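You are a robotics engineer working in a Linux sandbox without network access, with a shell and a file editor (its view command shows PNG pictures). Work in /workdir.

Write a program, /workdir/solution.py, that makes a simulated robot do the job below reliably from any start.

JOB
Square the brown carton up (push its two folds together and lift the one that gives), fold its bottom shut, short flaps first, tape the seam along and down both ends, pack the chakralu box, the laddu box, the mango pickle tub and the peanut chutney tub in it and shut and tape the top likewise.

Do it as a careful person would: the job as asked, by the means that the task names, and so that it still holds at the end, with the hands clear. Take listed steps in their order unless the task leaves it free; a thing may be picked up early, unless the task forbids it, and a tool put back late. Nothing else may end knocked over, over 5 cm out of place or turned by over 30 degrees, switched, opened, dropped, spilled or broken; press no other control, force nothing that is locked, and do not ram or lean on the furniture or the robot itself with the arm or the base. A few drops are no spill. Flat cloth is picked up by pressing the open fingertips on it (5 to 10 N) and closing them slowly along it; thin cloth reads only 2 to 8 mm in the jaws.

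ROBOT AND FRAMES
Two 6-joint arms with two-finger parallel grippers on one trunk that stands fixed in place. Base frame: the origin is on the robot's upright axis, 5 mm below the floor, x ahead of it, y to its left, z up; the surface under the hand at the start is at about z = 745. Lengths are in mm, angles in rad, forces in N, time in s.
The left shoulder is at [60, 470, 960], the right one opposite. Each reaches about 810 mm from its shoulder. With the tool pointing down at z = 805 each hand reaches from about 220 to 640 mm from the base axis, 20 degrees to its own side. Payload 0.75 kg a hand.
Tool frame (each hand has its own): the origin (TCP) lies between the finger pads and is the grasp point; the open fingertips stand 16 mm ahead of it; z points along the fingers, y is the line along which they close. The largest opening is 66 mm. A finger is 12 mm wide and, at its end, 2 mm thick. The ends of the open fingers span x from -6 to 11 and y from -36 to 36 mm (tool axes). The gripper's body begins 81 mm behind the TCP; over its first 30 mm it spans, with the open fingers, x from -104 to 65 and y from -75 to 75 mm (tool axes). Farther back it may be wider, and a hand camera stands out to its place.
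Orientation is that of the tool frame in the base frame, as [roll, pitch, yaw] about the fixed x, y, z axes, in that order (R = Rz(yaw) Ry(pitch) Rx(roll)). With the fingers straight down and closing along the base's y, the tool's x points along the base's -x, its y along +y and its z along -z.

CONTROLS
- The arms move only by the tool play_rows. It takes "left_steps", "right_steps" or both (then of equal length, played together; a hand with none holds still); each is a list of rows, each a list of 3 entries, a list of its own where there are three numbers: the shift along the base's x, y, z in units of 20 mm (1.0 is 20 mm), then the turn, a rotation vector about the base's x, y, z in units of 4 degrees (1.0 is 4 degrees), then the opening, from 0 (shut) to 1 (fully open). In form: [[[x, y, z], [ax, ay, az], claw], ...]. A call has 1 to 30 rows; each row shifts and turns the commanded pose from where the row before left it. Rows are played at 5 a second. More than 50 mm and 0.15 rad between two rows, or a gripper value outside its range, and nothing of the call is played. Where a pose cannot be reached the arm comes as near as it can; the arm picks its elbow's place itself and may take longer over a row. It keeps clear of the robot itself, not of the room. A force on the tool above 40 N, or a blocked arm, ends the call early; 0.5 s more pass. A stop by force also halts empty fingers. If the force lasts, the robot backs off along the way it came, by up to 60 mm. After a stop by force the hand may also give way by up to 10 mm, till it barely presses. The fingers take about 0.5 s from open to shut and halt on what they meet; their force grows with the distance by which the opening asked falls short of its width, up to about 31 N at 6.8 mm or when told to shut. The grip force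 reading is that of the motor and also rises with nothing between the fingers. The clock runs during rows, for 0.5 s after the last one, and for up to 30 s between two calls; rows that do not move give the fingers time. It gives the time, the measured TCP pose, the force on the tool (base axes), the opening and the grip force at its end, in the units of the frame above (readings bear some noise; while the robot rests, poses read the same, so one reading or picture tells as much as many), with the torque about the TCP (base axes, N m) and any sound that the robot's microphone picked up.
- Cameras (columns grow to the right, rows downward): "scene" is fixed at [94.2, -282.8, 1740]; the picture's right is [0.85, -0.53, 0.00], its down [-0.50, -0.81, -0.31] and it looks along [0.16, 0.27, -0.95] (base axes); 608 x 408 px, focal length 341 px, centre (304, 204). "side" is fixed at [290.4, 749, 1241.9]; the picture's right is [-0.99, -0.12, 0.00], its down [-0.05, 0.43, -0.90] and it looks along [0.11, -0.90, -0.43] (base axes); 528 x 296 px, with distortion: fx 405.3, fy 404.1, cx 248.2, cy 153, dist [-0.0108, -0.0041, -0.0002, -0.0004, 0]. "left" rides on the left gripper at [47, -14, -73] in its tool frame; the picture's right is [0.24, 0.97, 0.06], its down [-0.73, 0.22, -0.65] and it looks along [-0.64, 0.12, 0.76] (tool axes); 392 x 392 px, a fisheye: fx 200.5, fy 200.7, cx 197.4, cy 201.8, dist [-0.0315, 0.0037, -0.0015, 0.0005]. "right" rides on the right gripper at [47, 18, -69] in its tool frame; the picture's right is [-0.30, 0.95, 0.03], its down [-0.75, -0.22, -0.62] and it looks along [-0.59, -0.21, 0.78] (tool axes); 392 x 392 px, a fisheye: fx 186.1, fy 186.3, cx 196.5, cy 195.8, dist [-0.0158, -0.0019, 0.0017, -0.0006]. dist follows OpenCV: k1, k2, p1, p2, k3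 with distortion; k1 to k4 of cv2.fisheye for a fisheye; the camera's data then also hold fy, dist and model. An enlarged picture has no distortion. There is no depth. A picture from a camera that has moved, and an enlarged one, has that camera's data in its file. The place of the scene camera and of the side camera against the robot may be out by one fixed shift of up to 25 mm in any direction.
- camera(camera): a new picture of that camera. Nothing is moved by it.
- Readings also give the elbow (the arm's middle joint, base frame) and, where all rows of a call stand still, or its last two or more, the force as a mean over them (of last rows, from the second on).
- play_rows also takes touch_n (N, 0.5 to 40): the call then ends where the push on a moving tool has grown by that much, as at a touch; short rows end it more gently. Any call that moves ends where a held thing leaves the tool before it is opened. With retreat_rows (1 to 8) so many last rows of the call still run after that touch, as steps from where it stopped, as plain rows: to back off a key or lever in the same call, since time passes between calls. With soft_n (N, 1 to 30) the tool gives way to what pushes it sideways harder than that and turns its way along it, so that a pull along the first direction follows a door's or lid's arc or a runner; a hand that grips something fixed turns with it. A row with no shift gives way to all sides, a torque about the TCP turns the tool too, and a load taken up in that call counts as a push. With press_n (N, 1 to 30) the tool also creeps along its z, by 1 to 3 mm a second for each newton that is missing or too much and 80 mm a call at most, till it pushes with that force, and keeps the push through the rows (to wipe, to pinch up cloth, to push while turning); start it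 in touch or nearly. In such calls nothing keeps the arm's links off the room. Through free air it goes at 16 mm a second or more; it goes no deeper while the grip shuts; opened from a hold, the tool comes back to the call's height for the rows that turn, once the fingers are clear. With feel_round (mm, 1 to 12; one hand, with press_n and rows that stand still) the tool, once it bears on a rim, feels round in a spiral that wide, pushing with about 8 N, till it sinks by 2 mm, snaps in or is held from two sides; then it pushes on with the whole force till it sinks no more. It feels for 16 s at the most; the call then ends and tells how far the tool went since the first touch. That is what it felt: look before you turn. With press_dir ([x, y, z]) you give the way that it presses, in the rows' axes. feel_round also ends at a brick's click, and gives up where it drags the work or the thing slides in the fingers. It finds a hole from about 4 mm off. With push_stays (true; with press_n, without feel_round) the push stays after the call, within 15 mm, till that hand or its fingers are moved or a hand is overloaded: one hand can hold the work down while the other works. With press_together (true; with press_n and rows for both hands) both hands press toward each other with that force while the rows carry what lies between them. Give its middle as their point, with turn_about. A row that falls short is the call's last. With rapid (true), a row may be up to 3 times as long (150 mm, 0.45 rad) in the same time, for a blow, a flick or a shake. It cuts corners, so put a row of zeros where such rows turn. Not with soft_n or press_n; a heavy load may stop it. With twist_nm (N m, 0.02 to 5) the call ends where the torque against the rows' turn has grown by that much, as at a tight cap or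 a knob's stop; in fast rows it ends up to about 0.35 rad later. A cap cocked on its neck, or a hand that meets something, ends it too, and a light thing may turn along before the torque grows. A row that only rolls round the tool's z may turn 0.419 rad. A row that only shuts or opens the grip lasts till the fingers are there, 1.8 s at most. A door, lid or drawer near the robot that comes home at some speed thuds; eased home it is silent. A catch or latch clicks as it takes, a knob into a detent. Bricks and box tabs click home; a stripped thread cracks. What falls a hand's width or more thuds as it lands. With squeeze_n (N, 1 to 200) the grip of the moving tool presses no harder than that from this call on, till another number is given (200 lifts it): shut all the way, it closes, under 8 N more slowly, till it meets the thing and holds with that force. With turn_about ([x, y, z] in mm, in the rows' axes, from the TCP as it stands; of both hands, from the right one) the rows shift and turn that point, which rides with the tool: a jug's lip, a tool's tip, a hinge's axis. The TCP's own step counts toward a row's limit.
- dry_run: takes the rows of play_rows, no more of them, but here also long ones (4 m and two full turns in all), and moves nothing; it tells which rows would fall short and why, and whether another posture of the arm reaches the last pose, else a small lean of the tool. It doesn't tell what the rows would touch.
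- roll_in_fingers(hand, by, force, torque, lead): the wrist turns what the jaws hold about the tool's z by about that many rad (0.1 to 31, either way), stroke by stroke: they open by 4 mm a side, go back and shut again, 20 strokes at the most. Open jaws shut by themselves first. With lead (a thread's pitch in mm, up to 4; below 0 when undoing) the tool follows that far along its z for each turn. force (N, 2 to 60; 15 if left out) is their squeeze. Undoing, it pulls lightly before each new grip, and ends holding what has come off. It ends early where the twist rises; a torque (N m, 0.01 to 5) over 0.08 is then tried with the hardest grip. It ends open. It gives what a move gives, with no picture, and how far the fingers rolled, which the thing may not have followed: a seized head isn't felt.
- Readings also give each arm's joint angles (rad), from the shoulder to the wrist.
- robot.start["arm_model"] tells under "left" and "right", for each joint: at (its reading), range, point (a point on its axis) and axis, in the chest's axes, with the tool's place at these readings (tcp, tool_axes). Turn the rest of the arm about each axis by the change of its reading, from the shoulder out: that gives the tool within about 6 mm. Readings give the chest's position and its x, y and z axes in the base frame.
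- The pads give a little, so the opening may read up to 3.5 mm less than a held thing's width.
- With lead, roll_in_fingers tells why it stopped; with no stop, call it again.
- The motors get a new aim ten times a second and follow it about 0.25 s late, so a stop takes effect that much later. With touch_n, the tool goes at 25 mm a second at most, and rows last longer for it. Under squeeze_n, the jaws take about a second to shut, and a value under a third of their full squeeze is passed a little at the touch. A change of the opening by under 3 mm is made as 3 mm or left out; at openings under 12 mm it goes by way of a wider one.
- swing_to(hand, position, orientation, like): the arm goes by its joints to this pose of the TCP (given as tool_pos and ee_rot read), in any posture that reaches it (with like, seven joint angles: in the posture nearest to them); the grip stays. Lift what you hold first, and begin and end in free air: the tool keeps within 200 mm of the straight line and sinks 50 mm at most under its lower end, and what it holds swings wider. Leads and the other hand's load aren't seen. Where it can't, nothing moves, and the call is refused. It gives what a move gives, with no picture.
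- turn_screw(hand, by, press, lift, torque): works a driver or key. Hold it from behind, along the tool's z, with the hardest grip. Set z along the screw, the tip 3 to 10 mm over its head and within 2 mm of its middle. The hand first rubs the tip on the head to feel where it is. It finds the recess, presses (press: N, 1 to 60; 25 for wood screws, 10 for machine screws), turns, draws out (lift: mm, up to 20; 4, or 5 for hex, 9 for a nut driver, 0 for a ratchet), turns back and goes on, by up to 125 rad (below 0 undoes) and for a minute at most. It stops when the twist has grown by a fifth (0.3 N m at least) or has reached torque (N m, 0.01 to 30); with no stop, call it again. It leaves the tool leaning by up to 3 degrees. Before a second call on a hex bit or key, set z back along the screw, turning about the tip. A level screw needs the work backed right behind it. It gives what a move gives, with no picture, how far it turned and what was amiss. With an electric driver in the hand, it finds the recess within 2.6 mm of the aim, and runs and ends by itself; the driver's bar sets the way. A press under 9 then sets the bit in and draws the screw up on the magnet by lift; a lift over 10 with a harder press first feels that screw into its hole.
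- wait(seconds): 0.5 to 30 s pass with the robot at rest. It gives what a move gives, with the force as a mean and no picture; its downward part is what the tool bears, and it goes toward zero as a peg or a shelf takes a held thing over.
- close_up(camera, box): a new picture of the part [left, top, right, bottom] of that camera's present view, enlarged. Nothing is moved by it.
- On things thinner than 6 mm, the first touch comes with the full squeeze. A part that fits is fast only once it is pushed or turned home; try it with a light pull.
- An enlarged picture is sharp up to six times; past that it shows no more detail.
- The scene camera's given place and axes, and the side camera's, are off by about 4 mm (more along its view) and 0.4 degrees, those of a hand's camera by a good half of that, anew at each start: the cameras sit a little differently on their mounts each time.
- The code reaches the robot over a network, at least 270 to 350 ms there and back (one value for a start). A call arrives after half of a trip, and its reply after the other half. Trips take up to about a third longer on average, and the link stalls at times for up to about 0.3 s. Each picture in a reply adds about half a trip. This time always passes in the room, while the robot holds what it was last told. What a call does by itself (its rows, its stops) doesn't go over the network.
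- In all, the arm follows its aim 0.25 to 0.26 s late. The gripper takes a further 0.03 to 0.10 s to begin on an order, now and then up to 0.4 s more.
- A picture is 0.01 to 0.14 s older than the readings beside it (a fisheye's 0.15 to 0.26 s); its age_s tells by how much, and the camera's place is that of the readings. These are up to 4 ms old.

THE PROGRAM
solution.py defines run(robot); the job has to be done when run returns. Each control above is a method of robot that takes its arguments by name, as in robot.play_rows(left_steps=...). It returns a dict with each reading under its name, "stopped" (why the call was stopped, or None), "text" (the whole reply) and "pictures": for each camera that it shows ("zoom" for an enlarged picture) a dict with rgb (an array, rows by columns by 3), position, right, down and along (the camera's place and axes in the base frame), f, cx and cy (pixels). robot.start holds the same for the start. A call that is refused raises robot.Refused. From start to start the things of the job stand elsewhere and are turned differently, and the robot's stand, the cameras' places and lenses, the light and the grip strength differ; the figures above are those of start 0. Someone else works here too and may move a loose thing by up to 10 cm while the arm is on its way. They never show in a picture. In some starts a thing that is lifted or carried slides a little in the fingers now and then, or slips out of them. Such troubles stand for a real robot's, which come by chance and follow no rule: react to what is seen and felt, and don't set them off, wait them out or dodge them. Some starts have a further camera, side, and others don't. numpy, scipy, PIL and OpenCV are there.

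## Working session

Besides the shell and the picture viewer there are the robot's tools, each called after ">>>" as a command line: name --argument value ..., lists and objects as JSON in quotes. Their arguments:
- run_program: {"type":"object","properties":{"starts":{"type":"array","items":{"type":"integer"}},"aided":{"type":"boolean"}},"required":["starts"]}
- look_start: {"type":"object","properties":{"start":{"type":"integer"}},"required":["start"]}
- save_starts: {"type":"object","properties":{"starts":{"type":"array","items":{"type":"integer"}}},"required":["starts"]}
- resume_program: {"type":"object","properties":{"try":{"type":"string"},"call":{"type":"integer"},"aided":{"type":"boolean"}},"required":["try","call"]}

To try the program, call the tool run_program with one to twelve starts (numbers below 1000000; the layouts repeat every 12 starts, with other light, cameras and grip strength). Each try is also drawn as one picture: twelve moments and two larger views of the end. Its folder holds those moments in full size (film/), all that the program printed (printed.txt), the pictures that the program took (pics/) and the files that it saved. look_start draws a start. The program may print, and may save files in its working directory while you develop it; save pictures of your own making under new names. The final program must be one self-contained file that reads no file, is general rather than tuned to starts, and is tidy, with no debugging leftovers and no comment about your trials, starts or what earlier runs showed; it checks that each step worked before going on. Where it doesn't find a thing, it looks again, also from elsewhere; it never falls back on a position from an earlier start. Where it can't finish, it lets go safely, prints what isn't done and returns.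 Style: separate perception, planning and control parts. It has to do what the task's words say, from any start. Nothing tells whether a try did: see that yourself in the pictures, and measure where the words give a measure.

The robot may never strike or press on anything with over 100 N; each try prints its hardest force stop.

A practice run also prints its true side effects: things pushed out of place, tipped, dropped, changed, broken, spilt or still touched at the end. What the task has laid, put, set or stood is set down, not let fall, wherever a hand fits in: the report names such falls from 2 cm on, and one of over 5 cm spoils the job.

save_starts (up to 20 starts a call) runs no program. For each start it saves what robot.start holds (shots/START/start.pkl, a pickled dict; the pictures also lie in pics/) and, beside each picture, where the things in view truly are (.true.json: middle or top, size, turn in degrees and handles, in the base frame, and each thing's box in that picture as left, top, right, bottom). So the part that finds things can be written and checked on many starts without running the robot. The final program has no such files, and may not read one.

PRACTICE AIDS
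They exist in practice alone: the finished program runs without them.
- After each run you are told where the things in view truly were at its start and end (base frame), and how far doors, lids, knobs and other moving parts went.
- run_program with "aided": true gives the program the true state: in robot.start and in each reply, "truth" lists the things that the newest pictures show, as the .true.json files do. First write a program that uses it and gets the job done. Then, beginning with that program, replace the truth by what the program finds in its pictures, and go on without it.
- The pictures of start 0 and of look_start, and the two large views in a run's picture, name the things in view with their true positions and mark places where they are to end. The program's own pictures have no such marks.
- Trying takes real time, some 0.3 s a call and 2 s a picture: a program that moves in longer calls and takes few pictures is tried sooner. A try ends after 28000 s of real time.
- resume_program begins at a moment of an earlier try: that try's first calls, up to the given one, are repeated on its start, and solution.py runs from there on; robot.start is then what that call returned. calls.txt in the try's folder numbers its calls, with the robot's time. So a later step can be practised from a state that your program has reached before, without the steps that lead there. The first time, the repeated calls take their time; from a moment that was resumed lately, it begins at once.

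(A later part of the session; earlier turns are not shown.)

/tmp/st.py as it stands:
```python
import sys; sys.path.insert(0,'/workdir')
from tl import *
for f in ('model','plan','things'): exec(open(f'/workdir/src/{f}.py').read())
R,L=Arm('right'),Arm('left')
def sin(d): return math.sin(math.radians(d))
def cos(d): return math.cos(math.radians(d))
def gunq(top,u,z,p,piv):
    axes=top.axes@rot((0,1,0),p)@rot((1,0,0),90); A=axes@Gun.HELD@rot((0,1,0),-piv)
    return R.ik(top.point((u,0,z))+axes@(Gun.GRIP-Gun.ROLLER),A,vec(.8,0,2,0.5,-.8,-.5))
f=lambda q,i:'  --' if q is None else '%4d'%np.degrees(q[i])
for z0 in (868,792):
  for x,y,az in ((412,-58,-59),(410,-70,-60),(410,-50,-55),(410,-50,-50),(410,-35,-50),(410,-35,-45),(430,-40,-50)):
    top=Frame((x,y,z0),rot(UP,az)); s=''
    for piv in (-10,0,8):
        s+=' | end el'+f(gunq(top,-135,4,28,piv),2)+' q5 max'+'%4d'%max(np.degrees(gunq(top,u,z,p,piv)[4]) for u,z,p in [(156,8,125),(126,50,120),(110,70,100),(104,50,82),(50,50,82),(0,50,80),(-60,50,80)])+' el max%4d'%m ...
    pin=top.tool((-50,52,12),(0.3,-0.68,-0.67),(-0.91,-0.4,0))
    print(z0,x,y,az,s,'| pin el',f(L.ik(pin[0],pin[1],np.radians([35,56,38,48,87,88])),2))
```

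```bash
cd /workdir && cat s/z_dev.py && cat b.sh
```

```text
import pickle as _pk, io as _io, time as _time, traceback as _tb, base64 as _b64, types as _ty
np.set_printoptions(precision=1, suppress=True, linewidth=200)
_LOG = open('log.txt', 'w'); STATE = None; STOP = None; D = {}
def log(*a):
    print('#%d' % D['spy'].n, *a, file=_LOG); _LOG.flush()
PANELS = [f'{s} bottom flap' for s in ('front', 'right', 'back', 'left')] + ['brown carton', 'right wall', 'back wall', 'left wall'] + [f'{s} top flap' for s in ('front', 'right', 'back', 'left')]
class Spy:
    def __init__(self, robot):
        self._r = robot; self.start = robot.start; self.Refused = robot.Refused; self.n = 0; self.T = {}; self.last = robot.start
        self.f = open('calls.pkl', 'wb'); self.dump('start', {}, robot.start)
    def dump(self, name, kw, r):
        d = {k: v for k, v in r.items() if k != 'pictures'}
        d['pictures'] = {c: {a: b for a, b in p.items() if a != 'rgb'} for c, p in r.get('pictures', {}).items()}
        _pk.dump((self.n, name, kw, d), self.f); self.f.flush()
        if r.get('truth'): self.T = {t['name'].replace('brown carton ', ''): t for t in r['truth']}
        if 't' in r: self.last = r
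    def __getattr__(self, name):
        fn = getattr(self._r, name)
        def call(**kw):
            self.n += 1
            try: r = fn(**kw)
            except self.Refused as e: log('REFUSED', name, e); raise
            self.dump(name, kw, r)
            extra = [l for l in r['text'].split('\n') if not l.startswith(('left_', 'right_', 'chest', 't:', 'taken', 'stops so far')) and 'joints allow' not in l and 'of its own' not in l]
            if extra: log(name, ' | '.join(extra))
            return r
        return call
def true_thing(name, like):
    T = D['spy'].T
    if name == 'carton':
        S = ('front', 'right', 'back', 'left'); sk = [T[k]['now'] for k in ('left wall', 'right wall') if k in T] + [180 - T[k]['now'] for k in ('back wall',) if k in T]
        k = [i for i, n in enumerate(PANELS) if n in T]
        if not sk or len(k) < 4: return None
        c = Carton((0, 0, 0), np.eye(3), sk[0]); c.flaps = np.array([[T.get(f'{s} {e} flap', {}).get('now', -1) for s in S] for e in ('bottom', 'top')], float)
        P = c.shape().centres[k]; Q = np.array([T[PANELS[i]]['centre'] for i in k], float)
        F = Rotation.align_vectors(Q - Q.mean(0), P - P.mean(0))[0].as_matrix(); c = c.but(origin=Q.mean(0) - F @ P.mean(0), axes=F)
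        t = c if F[:, 2] @ like.axes[:, 2] > -0.3 else c.flipped()
    else:
        t = T.get(name.replace('tape gun', 'red tape gun'))
        if t is None: return None
        t = Frame(t['centre'], rot(UP, t['yaw'])).but(tilt=t.get('tilt', 0))
    return t.moved(*D.get('conv', (0, 0)))
def tell(name, c):
    t = true_thing(name, c); out = [name.split()[0], c.origin, '%.1f' % c.yaw]
    if name == 'carton': out += ['roll', c.roll, 'skew %.0f' % c.skew]
    if t is not None:
        out += ['| err', c.origin - t.origin, '%.1f' % wrap(c.yaw - t.yaw, c.period or 1e-9)]
        out += ['roll', t.roll, 'tip %.0f' % math.degrees(math.asin(t.axes[2, 0])), 'skew %.0f' % t.skew, t.flaps.round().astype(int).tolist()] if name == 'carton' else ['tilt', t.tilt]
    return out
def hook(cls, name):
    def deco(fn):
        old = getattr(cls, name); new = lambda *a, **k: fn(old, *a, **k); new.__name__ = name; setattr(cls, name, new)
    return deco
_fit = fit
def fit(*a, **k):
    r = _fit(*a, **k); D.setdefault('fits', []).append(r[1].sum(0).tolist()); D['x'] = r[0]; return r
@hook(Eyes, 'locate')
def _(old, e, name, tries, reach, span, *a, **k):
    D['fits'] = []; ok = old(e, name, tries, reach, span, *a, **k); best = max(D['fits'], key=lambda f: f[0] / (f[1] + 10), default=None)
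    log('  see', *(tell(name, e.room.things[name]) if ok else [name, 'NOT FOUND']), best, 'r%d' % reach); return ok
for _n in ('flap_angles', 'moved_things', 'taped'):
    @hook(Eyes, _n)
    def _(old, e, *a):
        r = old(e, *a)
        if r != []: log('  ', old.__name__, r)
        return r
def true_gun(guess):
    g = D['spy'].T['red tape gun']; gc = np.array(g['centre']); h = np.array(g['handles'][0])
    def res(x):
        A = from_rotvec(x) @ guess
        cands = [math.degrees(math.atan2(A[1, k], A[0, k])) for k in (0, 1)]
        yaw = min(((c - g['yaw'] + 90) % 180 - 90 for c in cands), key=abs) if abs(A[2, 0]) > 0.7 else (cands[0] - g['yaw'] + 90) % 180 - 90
        return np.r_[gc + A @ vec(-93.7, -17.7, 0) - h, 0.02 * yaw, np.degrees(np.arccos(A[2, 2])) - g.get('tilt', 0), 3 * x]
    return Gun(gc, from_rotvec(least_squares(res, np.zeros(3)).x) @ guess).moved(*D.get('conv', (0, 0)))
@hook(Eyes, 'held_gun')
def _(old, e, hand):
    D['fits'] = []
    try: r = old(e, hand)
    finally: log('  held gun', D['x'], D['fits'])
    g = hand.tool.outer(r)
    if 'red tape gun' in D['spy'].T: log('    roller err', (g.point(Gun.ROLLER) - true_gun(g.axes).point(Gun.ROLLER)) @ e.room.things['carton'].axes)
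    return r
@hook(Way, 'hemmed')
def _(old, w, g):
    old(w, g); w.why = getattr(w, 'why', {}) | {k.split()[0]: round(float(x)) for k, x in g.items() if x < 8}
@hook(Worker, 'approach')
def _(old, job, plan):
    ways = old(job, plan); log(' at', list(ways[0].phases)[1:4], *['%s %s %.2f' % (w.hand.name[0], w.why or '', w.ease) for w in ways]); return ways
@hook(Rig, 'perform')
def _(old, rig, ways, phase, *a):
    try: old(rig, ways, phase, *a)
    finally:
        out = []
        for w in ways:
            h = w.hand
            if phase not in w.phases: continue
            out += [h.name[0], (h.tool.origin - w.poses(phase)[-1].origin) @ w.frame.axes, 'F%.0f w%.0f' % (np.linalg.norm(D['spy'].last[h.name + '_ft_force']), h.width)]
            if isinstance(h.held, Gun) and 'cut' in w.phases and 'red tape gun' in D['spy'].T: out += ['roller', w.frame.local(true_gun(h.tool.outer(h.held).axes).point(Gun.ROLLER))]
        c = rig.room.things.get('carton'); t = c and true_thing('carton', c)
        if t is not None and 'reach' not in ways[0].phases: out += ['| c', t.origin.round(), '%.0f' % t.yaw, t.roll, 'tip %.0f' % math.degrees(math.asin(t.axes[2, 0])), 'sk %.0f' % t.skew, t.flaps[0].round().astype(int).tolist()]
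        log('    ', phase, *out)
@hook(Job, 'tape_wall')
def _(old, job, *a):
    D['wall'] = job
    try: old(job, *a)
    finally: D['wall'] = None
@hook(Rig, 'trace')
def _(old, rig, poses, *a):
    old(rig, poses, *a); job = D.get('wall')
    if job:
        h = job.right; c = job.carton; p = poses[h][-1]; g = h.tool.outer(h.held); pitch = lambda g: math.degrees(math.atan2(-g.axes[2, 0], g.axes[:, 0] @ c.axes[:, 0]))
        out = ['z%.0f F%.1f' % (c.local(p.point(p.push[0]))[2], np.linalg.norm(p.push[1])), 'read', c.local(g.point(Gun.ROLLER)).round(), 'p%.0f w%.1f' % (pitch(g), h.width)]
        if 'red tape gun' in D['spy'].T:
            t = true_gun(g.axes); out += ['true', c.local(t.point(Gun.ROLLER)).round(), 'p%.0f' % pitch(t)]; tc = true_thing('carton', c)
            if tc is not None: out += ['c', c.local(tc.point((0, 0, 30)))[:2].round()]
        log('      press', *out, 'rips', rig.heard.count('rip'))
@hook(Rig, 'feel')
def _(old, rig, steps):
    a = {h: h.tool.origin for h in steps}; old(rig, steps)
    log('     feel', *['%s %s F%.0f' % (h.name[0], h.tool.origin - a[h], np.linalg.norm(D['spy'].last[h.name + '_ft_force'])) for h in steps])
class _P(_pk.Pickler):
    def persistent_id(self, o):
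        if isinstance(o, Spy): return 'robot'
        if isinstance(o, (type, _ty.FunctionType)) and globals().get(o.__name__) is o: return o.__name__
class _U(_pk.Unpickler):
    def persistent_load(self, k): return D['spy'] if k == 'robot' else globals()[k]
class Enough(Exception): pass
_print = print
def print(*a, **k):
    if k: return _print(*a, **k)
    log('!!', *a)
    if not a[0].startswith('Trying'): _print(a[0][:45])
@hook(Job, 'attempt')
def _(old, job, title, *a):
    n = D['spy'].n; log('==', title, 't', D['spy'].last.get('t'), 'wall %.0f cpu %.0f' % (_time.time() - D['t0'], _time.process_time()))
    with open('state_%d.pkl' % n, 'wb') as f: _P(f).dump((job, n, D.get('conv')))
    if STOP and any(s in title for s in STOP.split('|')): raise Enough()
    ok = old(job, title, *a)
    if 'calibrate' in title and ok:
        log('  ', D['fits'][-1], D['x'][4:], 'table %.1f' % job.room.table); t = true_thing('carton', job.carton)
        if t is not None: D['conv'] = job.carton.origin - t.origin, job.carton.yaw - t.yaw; log('  conv', *D['conv'])
    return ok
@hook(Job, 'recover')
def _(old, job):
    if STOP and 'fail' in STOP: raise Enough()
    old(job)
def run(robot):
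    D['spy'] = spy = Spy(robot); D['t0'] = _time.time()
    if STATE:
        job, spy.n, conv = _U(_io.BytesIO(_b64.b64decode(STATE))).load()
        if conv is not None: D['conv'] = conv
    else: job = Job(spy)
    try: job.do()
    except Enough: pass
    except Exception: log(_tb.format_exc()); raise
    log('== end t', spy.last.get('t'), 'wall %.0f' % (_time.time() - D['t0']))
#!/bin/bash
# b.sh final | b.sh [STOP [RUN CALL]] : builds solution.py (dev build: logs, stop before the step named STOP or at the first 'fail', resume state)
cd /workdir; python3 - "$@" <<'P'
import sys,glob,base64
a=sys.argv[1:]; s='\n\n'.join(open(f).read() for f in sorted(glob.glob('s/[a-h]_*.py')))
if a[:1]!=['final']:
    s+='\n\n'+open('s/z_dev.py').read()
    if a and a[0]: s+='STOP = %r\n'%a[0]
    if len(a)>1: s+='STATE = %r\n'%base64.b64encode(open(glob.glob(f'runs/{a[1]}*/state_{a[2]}.pkl')[0],'rb').read()).decode()
compile(s,'solution.py','exec'); open('solution.py','w').write(s); print(len(s.split('\n')),'lines')
P
```

```bash
cd /workdir; grep -n "" runs/103_start75/log.txt | awk -F: '$1>0' | sed -n '/#56[0-9]\|#57[0-9]\|#58[0-9]\|#59[0-9]\|#6[01][0-9]/p' | cut -c1-220 | tail -70
```

```text
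202:#561   see mango [ 229.2 -346.8  757.3] -57.5 | err [2.2 0.2 2.3] -0.0 tilt 0 [63, 63] r20
203:#562      over r [ 0.  -0.7  0.6] F5 w66
204:#564   see mango [ 229.1 -346.8  757.3] -57.5 | err [2.1 0.2 2.3] -0.0 tilt 0 [63, 63] r20
205:#565      reach r [ 0.2 -1.4  1.5] F6 w66
206:#568      lift r [0.2 0.8 1.1] F9 w52
207:#572  at ['lower'] r  0.35
208:#574      lower r [-0.7  0.9  4.3] F9 w52 | c [410. -78. 789.] -93 0 tip 0 sk 90 [0, 0, 0, -1]
209:#579   see carton [412.9 -80.1 790.8] -93.4 roll 0 skew 89 [167, 189] r40
210:#580   see mango [448.2 -81.1 764.5] 146.7 | err [ 2.2 -1.1  5.5] 0.0 tilt 0 [73, 73] r40
211:#580 == pack the peanut chutney tub t 1573.8 wall 1378 cpu 47
212:#585  at ['press', 'carry', 'leave'] r  0.35 l  0.35
213:#586      press r [  5.5 -12.8  -4.2] F22 w66 l [ 7.   8.7 -0.6] F27 w66 | c [416. -81. 789.] -93 0 tip -0 sk 90 [0, 0, 0, 0]
214:#587      carry r [ 10.7 -12.7  -5.4] F20 w66 l [ 6.1  9.2 -0.7] F17 w66 | c [410.  79. 789.] -86 0 tip -0 sk 90 [0, 0, 0, 0]
215:#588      leave r [ 2.  -0.3  1.8] F13 w66 l [-0.6 -0.5  0.5] F10 w66 | c [407.  80. 789.] -85 0 tip 0 sk 90 [0, 0, 0, 0]
216:#589   see carton [410.8  78.1 790.8] -85.4 roll 0 skew 89 | err [ 3.5 -1.7  1.9] 0.1 roll 0 tip 0 skew 90 [[0, 0, 0, 0], [90, 90, -1, 90]] [170, 190] r40
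217:#598  at ['over', 'reach', 'lift'] l  0.23
218:#600   see peanut [531.2 183.  757.7] -57.5 | err [ 1.2 -1.   2.7] -0.0 tilt 0 [50, 61] r20
219:#601      over l [ 1.3 -0.7 -0.4] F6 w66
220:#603   see peanut chutney tub NOT FOUND [2, 69] r20
221:#604      ready l [ 1.5 -0.5  0.7] F7 w66
222:#607   see peanut chutney tub NOT FOUND [2, 6] r40
223:#608   see peanut chutney tub NOT FOUND [27, 27] r150
224:#614   see peanut [536.4  95.1 757.7] -57.5 | err [ 4.4 -0.9  2.7] -0.0 tilt 0 [28, 28] r260
225:#615   see peanut [536.3  95.  757.6] -57.5 | err [ 4.3 -1.   2.6] -0.0 tilt 0 [27, 27] r40
226:#615 !! Trying to pack the peanut chutney tub: the left hand has no room or reach for shifting.
```

```bash
cd /workdir && sed -n '/^#77[0-9]/,/^#87[0-9]/p' runs/103_start76/log.txt | grep -v "press z" | cut -c1-200 | tail -90
```

```text
#770      leave l [ 0.6  0.7 -0.6] F6 w0 | c [ 417. -179.  791.] -52 0 tip -0 sk 90 [90, 90, 90, 90]
#777 play_rows stopped in row 21 (right hand): the held thing left the tool; the commanded pose is now the measured one
#777 !! Trying to tape the top: stopped in row 21 (right hand): the held thing left the tool; the commanded pose is now the measured one.
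#787   see tape gun NOT FOUND [13, 183] r40
#788   see tape gun NOT FOUND [60, 168] r150
#794   see tape gun NOT FOUND [41, 43] r260
#805   see tape [ 396.4 -230.3  768.1] -43.6 [38, 38] r260
#806   see carton [ 411.6 -178.5  791.4] -51.6 roll 0 skew 89 | err [-5.5  0.4  0.6] 0.8 roll 0 tip -0 skew 90 [[90, 90, -1, -1], [-1, -1, -1, -1]] [115, 130] r40
#807    moved_things ['tape gun']
#808   see tape gun NOT FOUND [32, 39] r40
#809   see tape gun NOT FOUND [44, 55] r150
#815   see tape gun NOT FOUND [19, 19] r260
#826   see tape [ 398.5 -232.3  768.1] -43.7 [190, 221] r260
#827    taped True
#834    taped True
#840    taped True
#840 == put the tape gun back t 2391.0 wall 2202 cpu 231
#841    moved_things ['tape gun']
#842   see tape gun NOT FOUND [32, 33] r40
#843   see tape gun NOT FOUND [46, 55] r150
#849   see tape gun NOT FOUND [20, 20] r260
#860   see tape [ 399.4 -232.   768.1] -43.4 [33, 33] r260
#860 !! Trying to put the tape gun back: the right hand has no room or reach for clasping.
#865   see carton [ 411.7 -178.4  791.4] -51.6 roll 0 skew 89 | err [-5.4  0.4  0.6] 0.8 roll 0 tip -0 skew 90 [[90, 90, -1, -1], [-1, -1, -1, -1]] [121, 135] r40
#867 !! Trying to put the tape gun back: the right hand has no room or reach for clasping.
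#872   see carton [ 411.7 -178.4  791.4] -51.6 roll 0 skew 89 | err [-5.4  0.4  0.6] 0.8 roll 0 tip -0 skew 90 [[90, 90, -1, -1], [-1, -1, -1, -1]] [119, 134] r40
```

```bash
cd /workdir && ls runs/103_start76 runs/103_start76/film | head -60; sed -n '/^#77[0-9]/,/^#1135/p' runs/103_start79/log.txt | grep -v "press z" | cut -c1-200 | head -110
```

```text
runs/103_start76:
calls.pkl
calls.txt
film
film.png
log.txt
pics
printed.txt
solution.py
state_0.pkl
state_117.pkl
state_129.pkl
state_187.pkl
state_229.pkl
state_255.pkl
state_283.pkl
state_407.pkl
state_442.pkl
state_481.pkl
state_528.pkl
state_579.pkl
state_603.pkl
state_638.pkl
state_662.pkl
state_689.pkl
state_840.pkl
state_909.pkl

runs/103_start76/film:
00_0s.png
01_47s.png
02_121s.png
03_198s.png
04_320s.png
05_638s.png
06_828s.png
07_1133s.png
08_1404s.png
09_1736s.png
10_2381s.png
11_2536s.png
#772 play_rows heard: snap
#772      cut r [-0.5  2.   0.4] F12 w22 roller [-154.9    3.3  121.1] | c [ 408. -179.  791.] -52 0 tip 0 sk 90 [90, 90, 90, 90]
#773      leave l [ 2.4  2.  -0.2] F6 w0 | c [ 408. -179.  791.] -52 0 tip 0 sk 90 [90, 90, 90, 90]
#780 play_rows heard: thud | stopped in row 24 (right hand): the held thing left the tool; the commanded pose is now the measured one
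#780 !! Trying to tape the top: stopped in row 24 (right hand): the held thing left the tool; the commanded pose is now the measured one.
#790   see tape gun NOT FOUND [0, 206] r40
#791   see tape gun NOT FOUND [22, 136] r150
#797   see tape gun NOT FOUND [31, 31] r260
#808   see tape gun NOT FOUND [63, 63] r260
#823   see tape gun NOT FOUND [36, 37] r260
#832   see tape [ 339.7 -164.8  769.6] 119.7 [49, 62] r260
#833   see carton [ 406.9 -180.   792.9] -51.3 roll 0 skew 89 | err [-1.6 -0.9  2. ] 0.4 roll 0 tip 0 skew 90 [[90, 90, -1, -1], [-1, -1, -1, -1]] [97, 120] r40
#834    moved_things ['tape gun']
#835   see tape gun NOT FOUND [34, 73] r40
#836   see tape gun NOT FOUND [30, 44] r150
#842   see tape gun NOT FOUND [30, 44] r260
#850   see tape [ 398.6 -242.1  769.6] -43.8 [54, 61] r260
#851    taped True
#857    taped True
#863    taped True
#863 == put the tape gun back t 2534.0 wall 2255 cpu 238
#864    moved_things ['tape gun']
#865   see tape gun NOT FOUND [8, 10] r40
#866   see tape gun NOT FOUND [36, 39] r150
#872   see tape gun NOT FOUND [31, 35] r260
#883   see tape gun NOT FOUND [43, 46] r260
#898   see tape gun NOT FOUND [38, 38] r260
#907   see tape [ 407.2 -250.5  769.6] -42.7 [41, 55] r260
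#907 !! Trying to put the tape gun back: the right hand has no room or reach for clasping.
#912   see carton [ 406.6 -180.3  792.9] -51.6 roll 0 skew 89 | err [-1.9 -1.2  2. ] 0.0 roll 0 tip 0 skew 90 [[90, 90, -1, -1], [-1, -1, -1, -1]] [98, 126] r40
#913    moved_things ['tape gun']
#914   see tape gun NOT FOUND [11, 13] r40
#915   see tape gun NOT FOUND [20, 22] r150
#921   see tape gun NOT FOUND [24, 26] r260
#932   see tape gun NOT FOUND [32, 32] r260
#947   see tape gun NOT FOUND [27, 30] r260
#956   see tape [ 350.2 -177.7  769.6] 119.2 [22, 29] r260
#962    moved_things ['tape gun']
#963   see tape gun NOT FOUND [8, 8] r40
#964   see tape gun NOT FOUND [37, 37] r150
#975   see tape gun NOT FOUND [31, 43] r260
#985   see tape [ 346.5 -173.7  769.6] 119.0 [73, 86] r260
#990  at ['press', 'carry', 'leave'] r {'tape': 3} 0.29 l {'stand': 6, 'tape': 3} 0.35
#991      press r [  8.  -14.4   0.6] F27 w66 l [-5.1  1.7 -1.5] F30 w66 | c [ 408. -184.  791.] -52 0 tip 0 sk 90 [90, 90, 90, 90]
#993      carry r [ 10.9 -15.   -6.3] F18 w66 l [ 0.9  5.6 -2. ] F17 w66 | c [413.  39. 791.] -81 0 tip -0 sk 90 [90, 90, 90, 90]
#994      leave r [ 0.1 -0.3 -1.8] F16 w66 l [-0.8 -0.3  0.2] F12 w66 | c [411.  41. 791.] -82 0 tip -0 sk 90 [90, 90, 90, 90]
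#995   see carton [409.4  39.3 792.9] -82.0 roll 0 skew 91 | err [-1.1 -1.8  2. ] -0.1 roll 0 tip -0 skew 90 [[90, 90, 90, 90], [90, 90, -1, 90]] [154, 154] r40
#1000 !! Trying to put the tape gun back: the right hand has no room or reach for laying the gun down.
#1005   see carton [409.2  39.1 792.9] -82.0 roll 0 skew 91 [151, 154] r40
#1006    moved_things ['tape gun']
#1007   see tape gun NOT FOUND [3, 169] r40
#1008   see tape gun NOT FOUND [34, 112] r150
#1014   see tape gun NOT FOUND [24, 24] r260
#1024   see tape [361.3  76.5 769.6] 88.8 [25, 25] r260
#1024 !! Trying to put the tape gun back: the left hand has no room or reach for laying the gun down.
#1029   see carton [409.1  39.  792.9] -82.0 roll 0 skew 91 [133, 139] r40
#1030    moved_things ['tape gun']
#1031   see tape gun NOT FOUND [13, 13] r40
#1032   see tape gun NOT FOUND [28, 28] r150
#1038   see tape gun NOT FOUND [24, 24] r260
#1054   see tape gun NOT FOUND [18, 19] r260
#1069   see tape gun NOT FOUND [26, 101] r260
#1078   see tape gun NOT FOUND [35, 186] r260
#1094   see tape gun NOT FOUND [33, 33] r260
#1110   see tape gun NOT FOUND [22, 22] r260
#1125   see tape gun NOT FOUND [49, 198] r260
#1134   see tape gun NOT FOUND [139, 249] r260
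#1134 !! Trying to put the tape gun back: the tape gun is nowhere to be seen.
#1139   see carton [409.1  39.  792.9] -82.1 roll 0 skew 91 [133, 139] r40
#1140    moved_things ['tape gun']
#1141   see tape gun NOT FOUND [13, 13] r40
#1142   see tape gun NOT FOUND [28, 28] r150
#1148   see tape gun NOT FOUND [21, 23] r260
#1164   see tape gun NOT FOUND [30, 46] r260
#1179   see tape gun NOT FOUND [16, 63] r260
#1188   see tape gun NOT FOUND [22, 139] r260
#1204   see tape gun NOT FOUND [72, 95] r260
#1220   see tape gun NOT FOUND [22, 22] r260
#1235   see tape gun NOT FOUND [184, 654] r260
#1244   see tape gun NOT FOUND [37, 76] r260
#1244 !! Trying to put the tape gun back: the tape gun is nowhere to be seen.
#1249   see carton [409.1  39.1 792.9] -82.1 roll 0 skew 91 [134, 139] r40
#1250    moved_things ['tape gun']
#1251   see tape gun NOT FOUND [13, 13] r40
#1252   see tape gun NOT FOUND [28, 28] r150
#1258   see tape gun NOT FOUND [21, 23] r260
#1274   see tape [408.5 -86.5 790.1] 132.7 [43, 54] r260
#1274 !! Trying to put the tape gun back: the right hand has no room or reach for laying the gun down.
#1279   see carton [409.1  39.  792.9] -82.0 roll 0 skew 91 [120, 126] r40
#1280    moved_things ['tape gun']
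#1281   see tape gun NOT FOUND [13, 71] r40
#1282   see tape gun NOT FOUND [24, 32] r150
#1288   see tape gun NOT FOUND [23, 39] r260
#1303   see tape gun NOT FOUND [31, 31] r260
#1318   see tape gun NOT FOUND [16, 62] r260
#1327   see tape gun NOT FOUND [17, 134] r260
#1343   see tape gun NOT FOUND [39, 40] r260
#1359   see tape gun NOT FOUND [43, 43] r260
#1374   see tape gun NOT FOUND [178, 653] r260
#1383   see tape gun NOT FOUND [43, 110] r260
#1383 !! Trying to put the tape gun back: the tape gun is nowhere to be seen.
#1388   see carton [409.1  39.  792.9] -82.0 roll 0 skew 91 [120, 126] r40
#1389    moved_things ['tape gun']
#1390   see tape gun NOT FOUND [14, 71] r40
#1391   see tape gun NOT FOUND [23, 32] r150
#1397   see tape gun NOT FOUND [25, 39] r260
#1412   see tape gun NOT FOUND [331, 347] r260
#1427   see tape gun NOT FOUND [16, 66] r260
#1436   see tape gun NOT FOUND [26, 158] r260
#1452   see tape gun NOT FOUND [31, 39] r260
```

```bash
cd /workdir && cat p2.py; cat st.py; ls runs/103_start76/pics | sed -n '/^7[6-9]\|^8[0-2]/p' | tr '\n' ' '; echo; ls runs/103_start79/pics | sed -n '/^7[7-9]\|^8[0-2]\|^99\|^100/p' | tr '\n' ' '
```

```text
# p2.py scale cols RUN:CALL ...: last picture at or before each call
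from st import *
def pc(a):
    run,n=a.split(':'); P={p[0]:p for p in pictures(R(run))}; k=max(k for k in P if k<=int(n)); return np.array(Image.open(P[k][2]['file']).convert('RGB'))
sheet([pc(a) for a in sys.argv[3:]],int(sys.argv[2]),float(sys.argv[1]))
# offline: load the newest state of a run and rebuild the Eyes' views for given calls
from nl import *
import nl, io
class U(pickle.Unpickler):
    def persistent_load(s,k): return None if k=='robot' else getattr(nl,k,None)
def state(run,call=None):
    ns=sorted(int(f.split('_')[-1][:-4]) for f in glob.glob(run+'/state_*.pkl')); n=max(x for x in ns if call is None or x<=call)
    return U(open(f'{run}/state_{n}.pkl','rb')).load()
def R(n): return glob.glob(f'/workdir/runs/{n}*')[0]
def seen(run,job,call):
    n,cam,p,last,T=next(x for x in pictures(run) if x[0]==call)
    for h in job.rig.hands: h.read(last)
    v=View(dict(p,rgb=np.array(Image.open(p['file']).convert('RGB'))),job.eyes.greys[cam])
    if cam=='scene': return nudged(v,job.eyes.offsets).but(balls=job.eyes.arms()),T
    h=job.rig.hands[cam=='right']; c=h.calibration.camera(h.joints)
    return v.but(origin=c.origin,axes=c.axes,balls=job.eyes.arms()),T
763_zoom.json 763_zoom.png 767_zoom.json 767_zoom.png 776_zoom.json 776_zoom.png 778_right.json 778_right.png 781_right.json 781_right.png 796_zoom.json 796_zoom.png 798_zoom.json 798_zoom.png 799_right.json 799_right.png 
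1003_right.json 1003_right.png 1009_right.json 1009_right.png 780_zoom.json 780_zoom.png 782_right.json 782_right.png 785_right.json 785_right.png 801_zoom.json 801_zoom.png 803_zoom.json 803_zoom.png 804_right.json 804_right.png 990_zoom.json 990_zoom.png 991_zoom.json 991_zoom.png 992_zoom.json 992_zoom.png 993_zoom.json 993_zoom.png 994_zoom.json 994_zoom.png 997_right.json 997_right.png 
```

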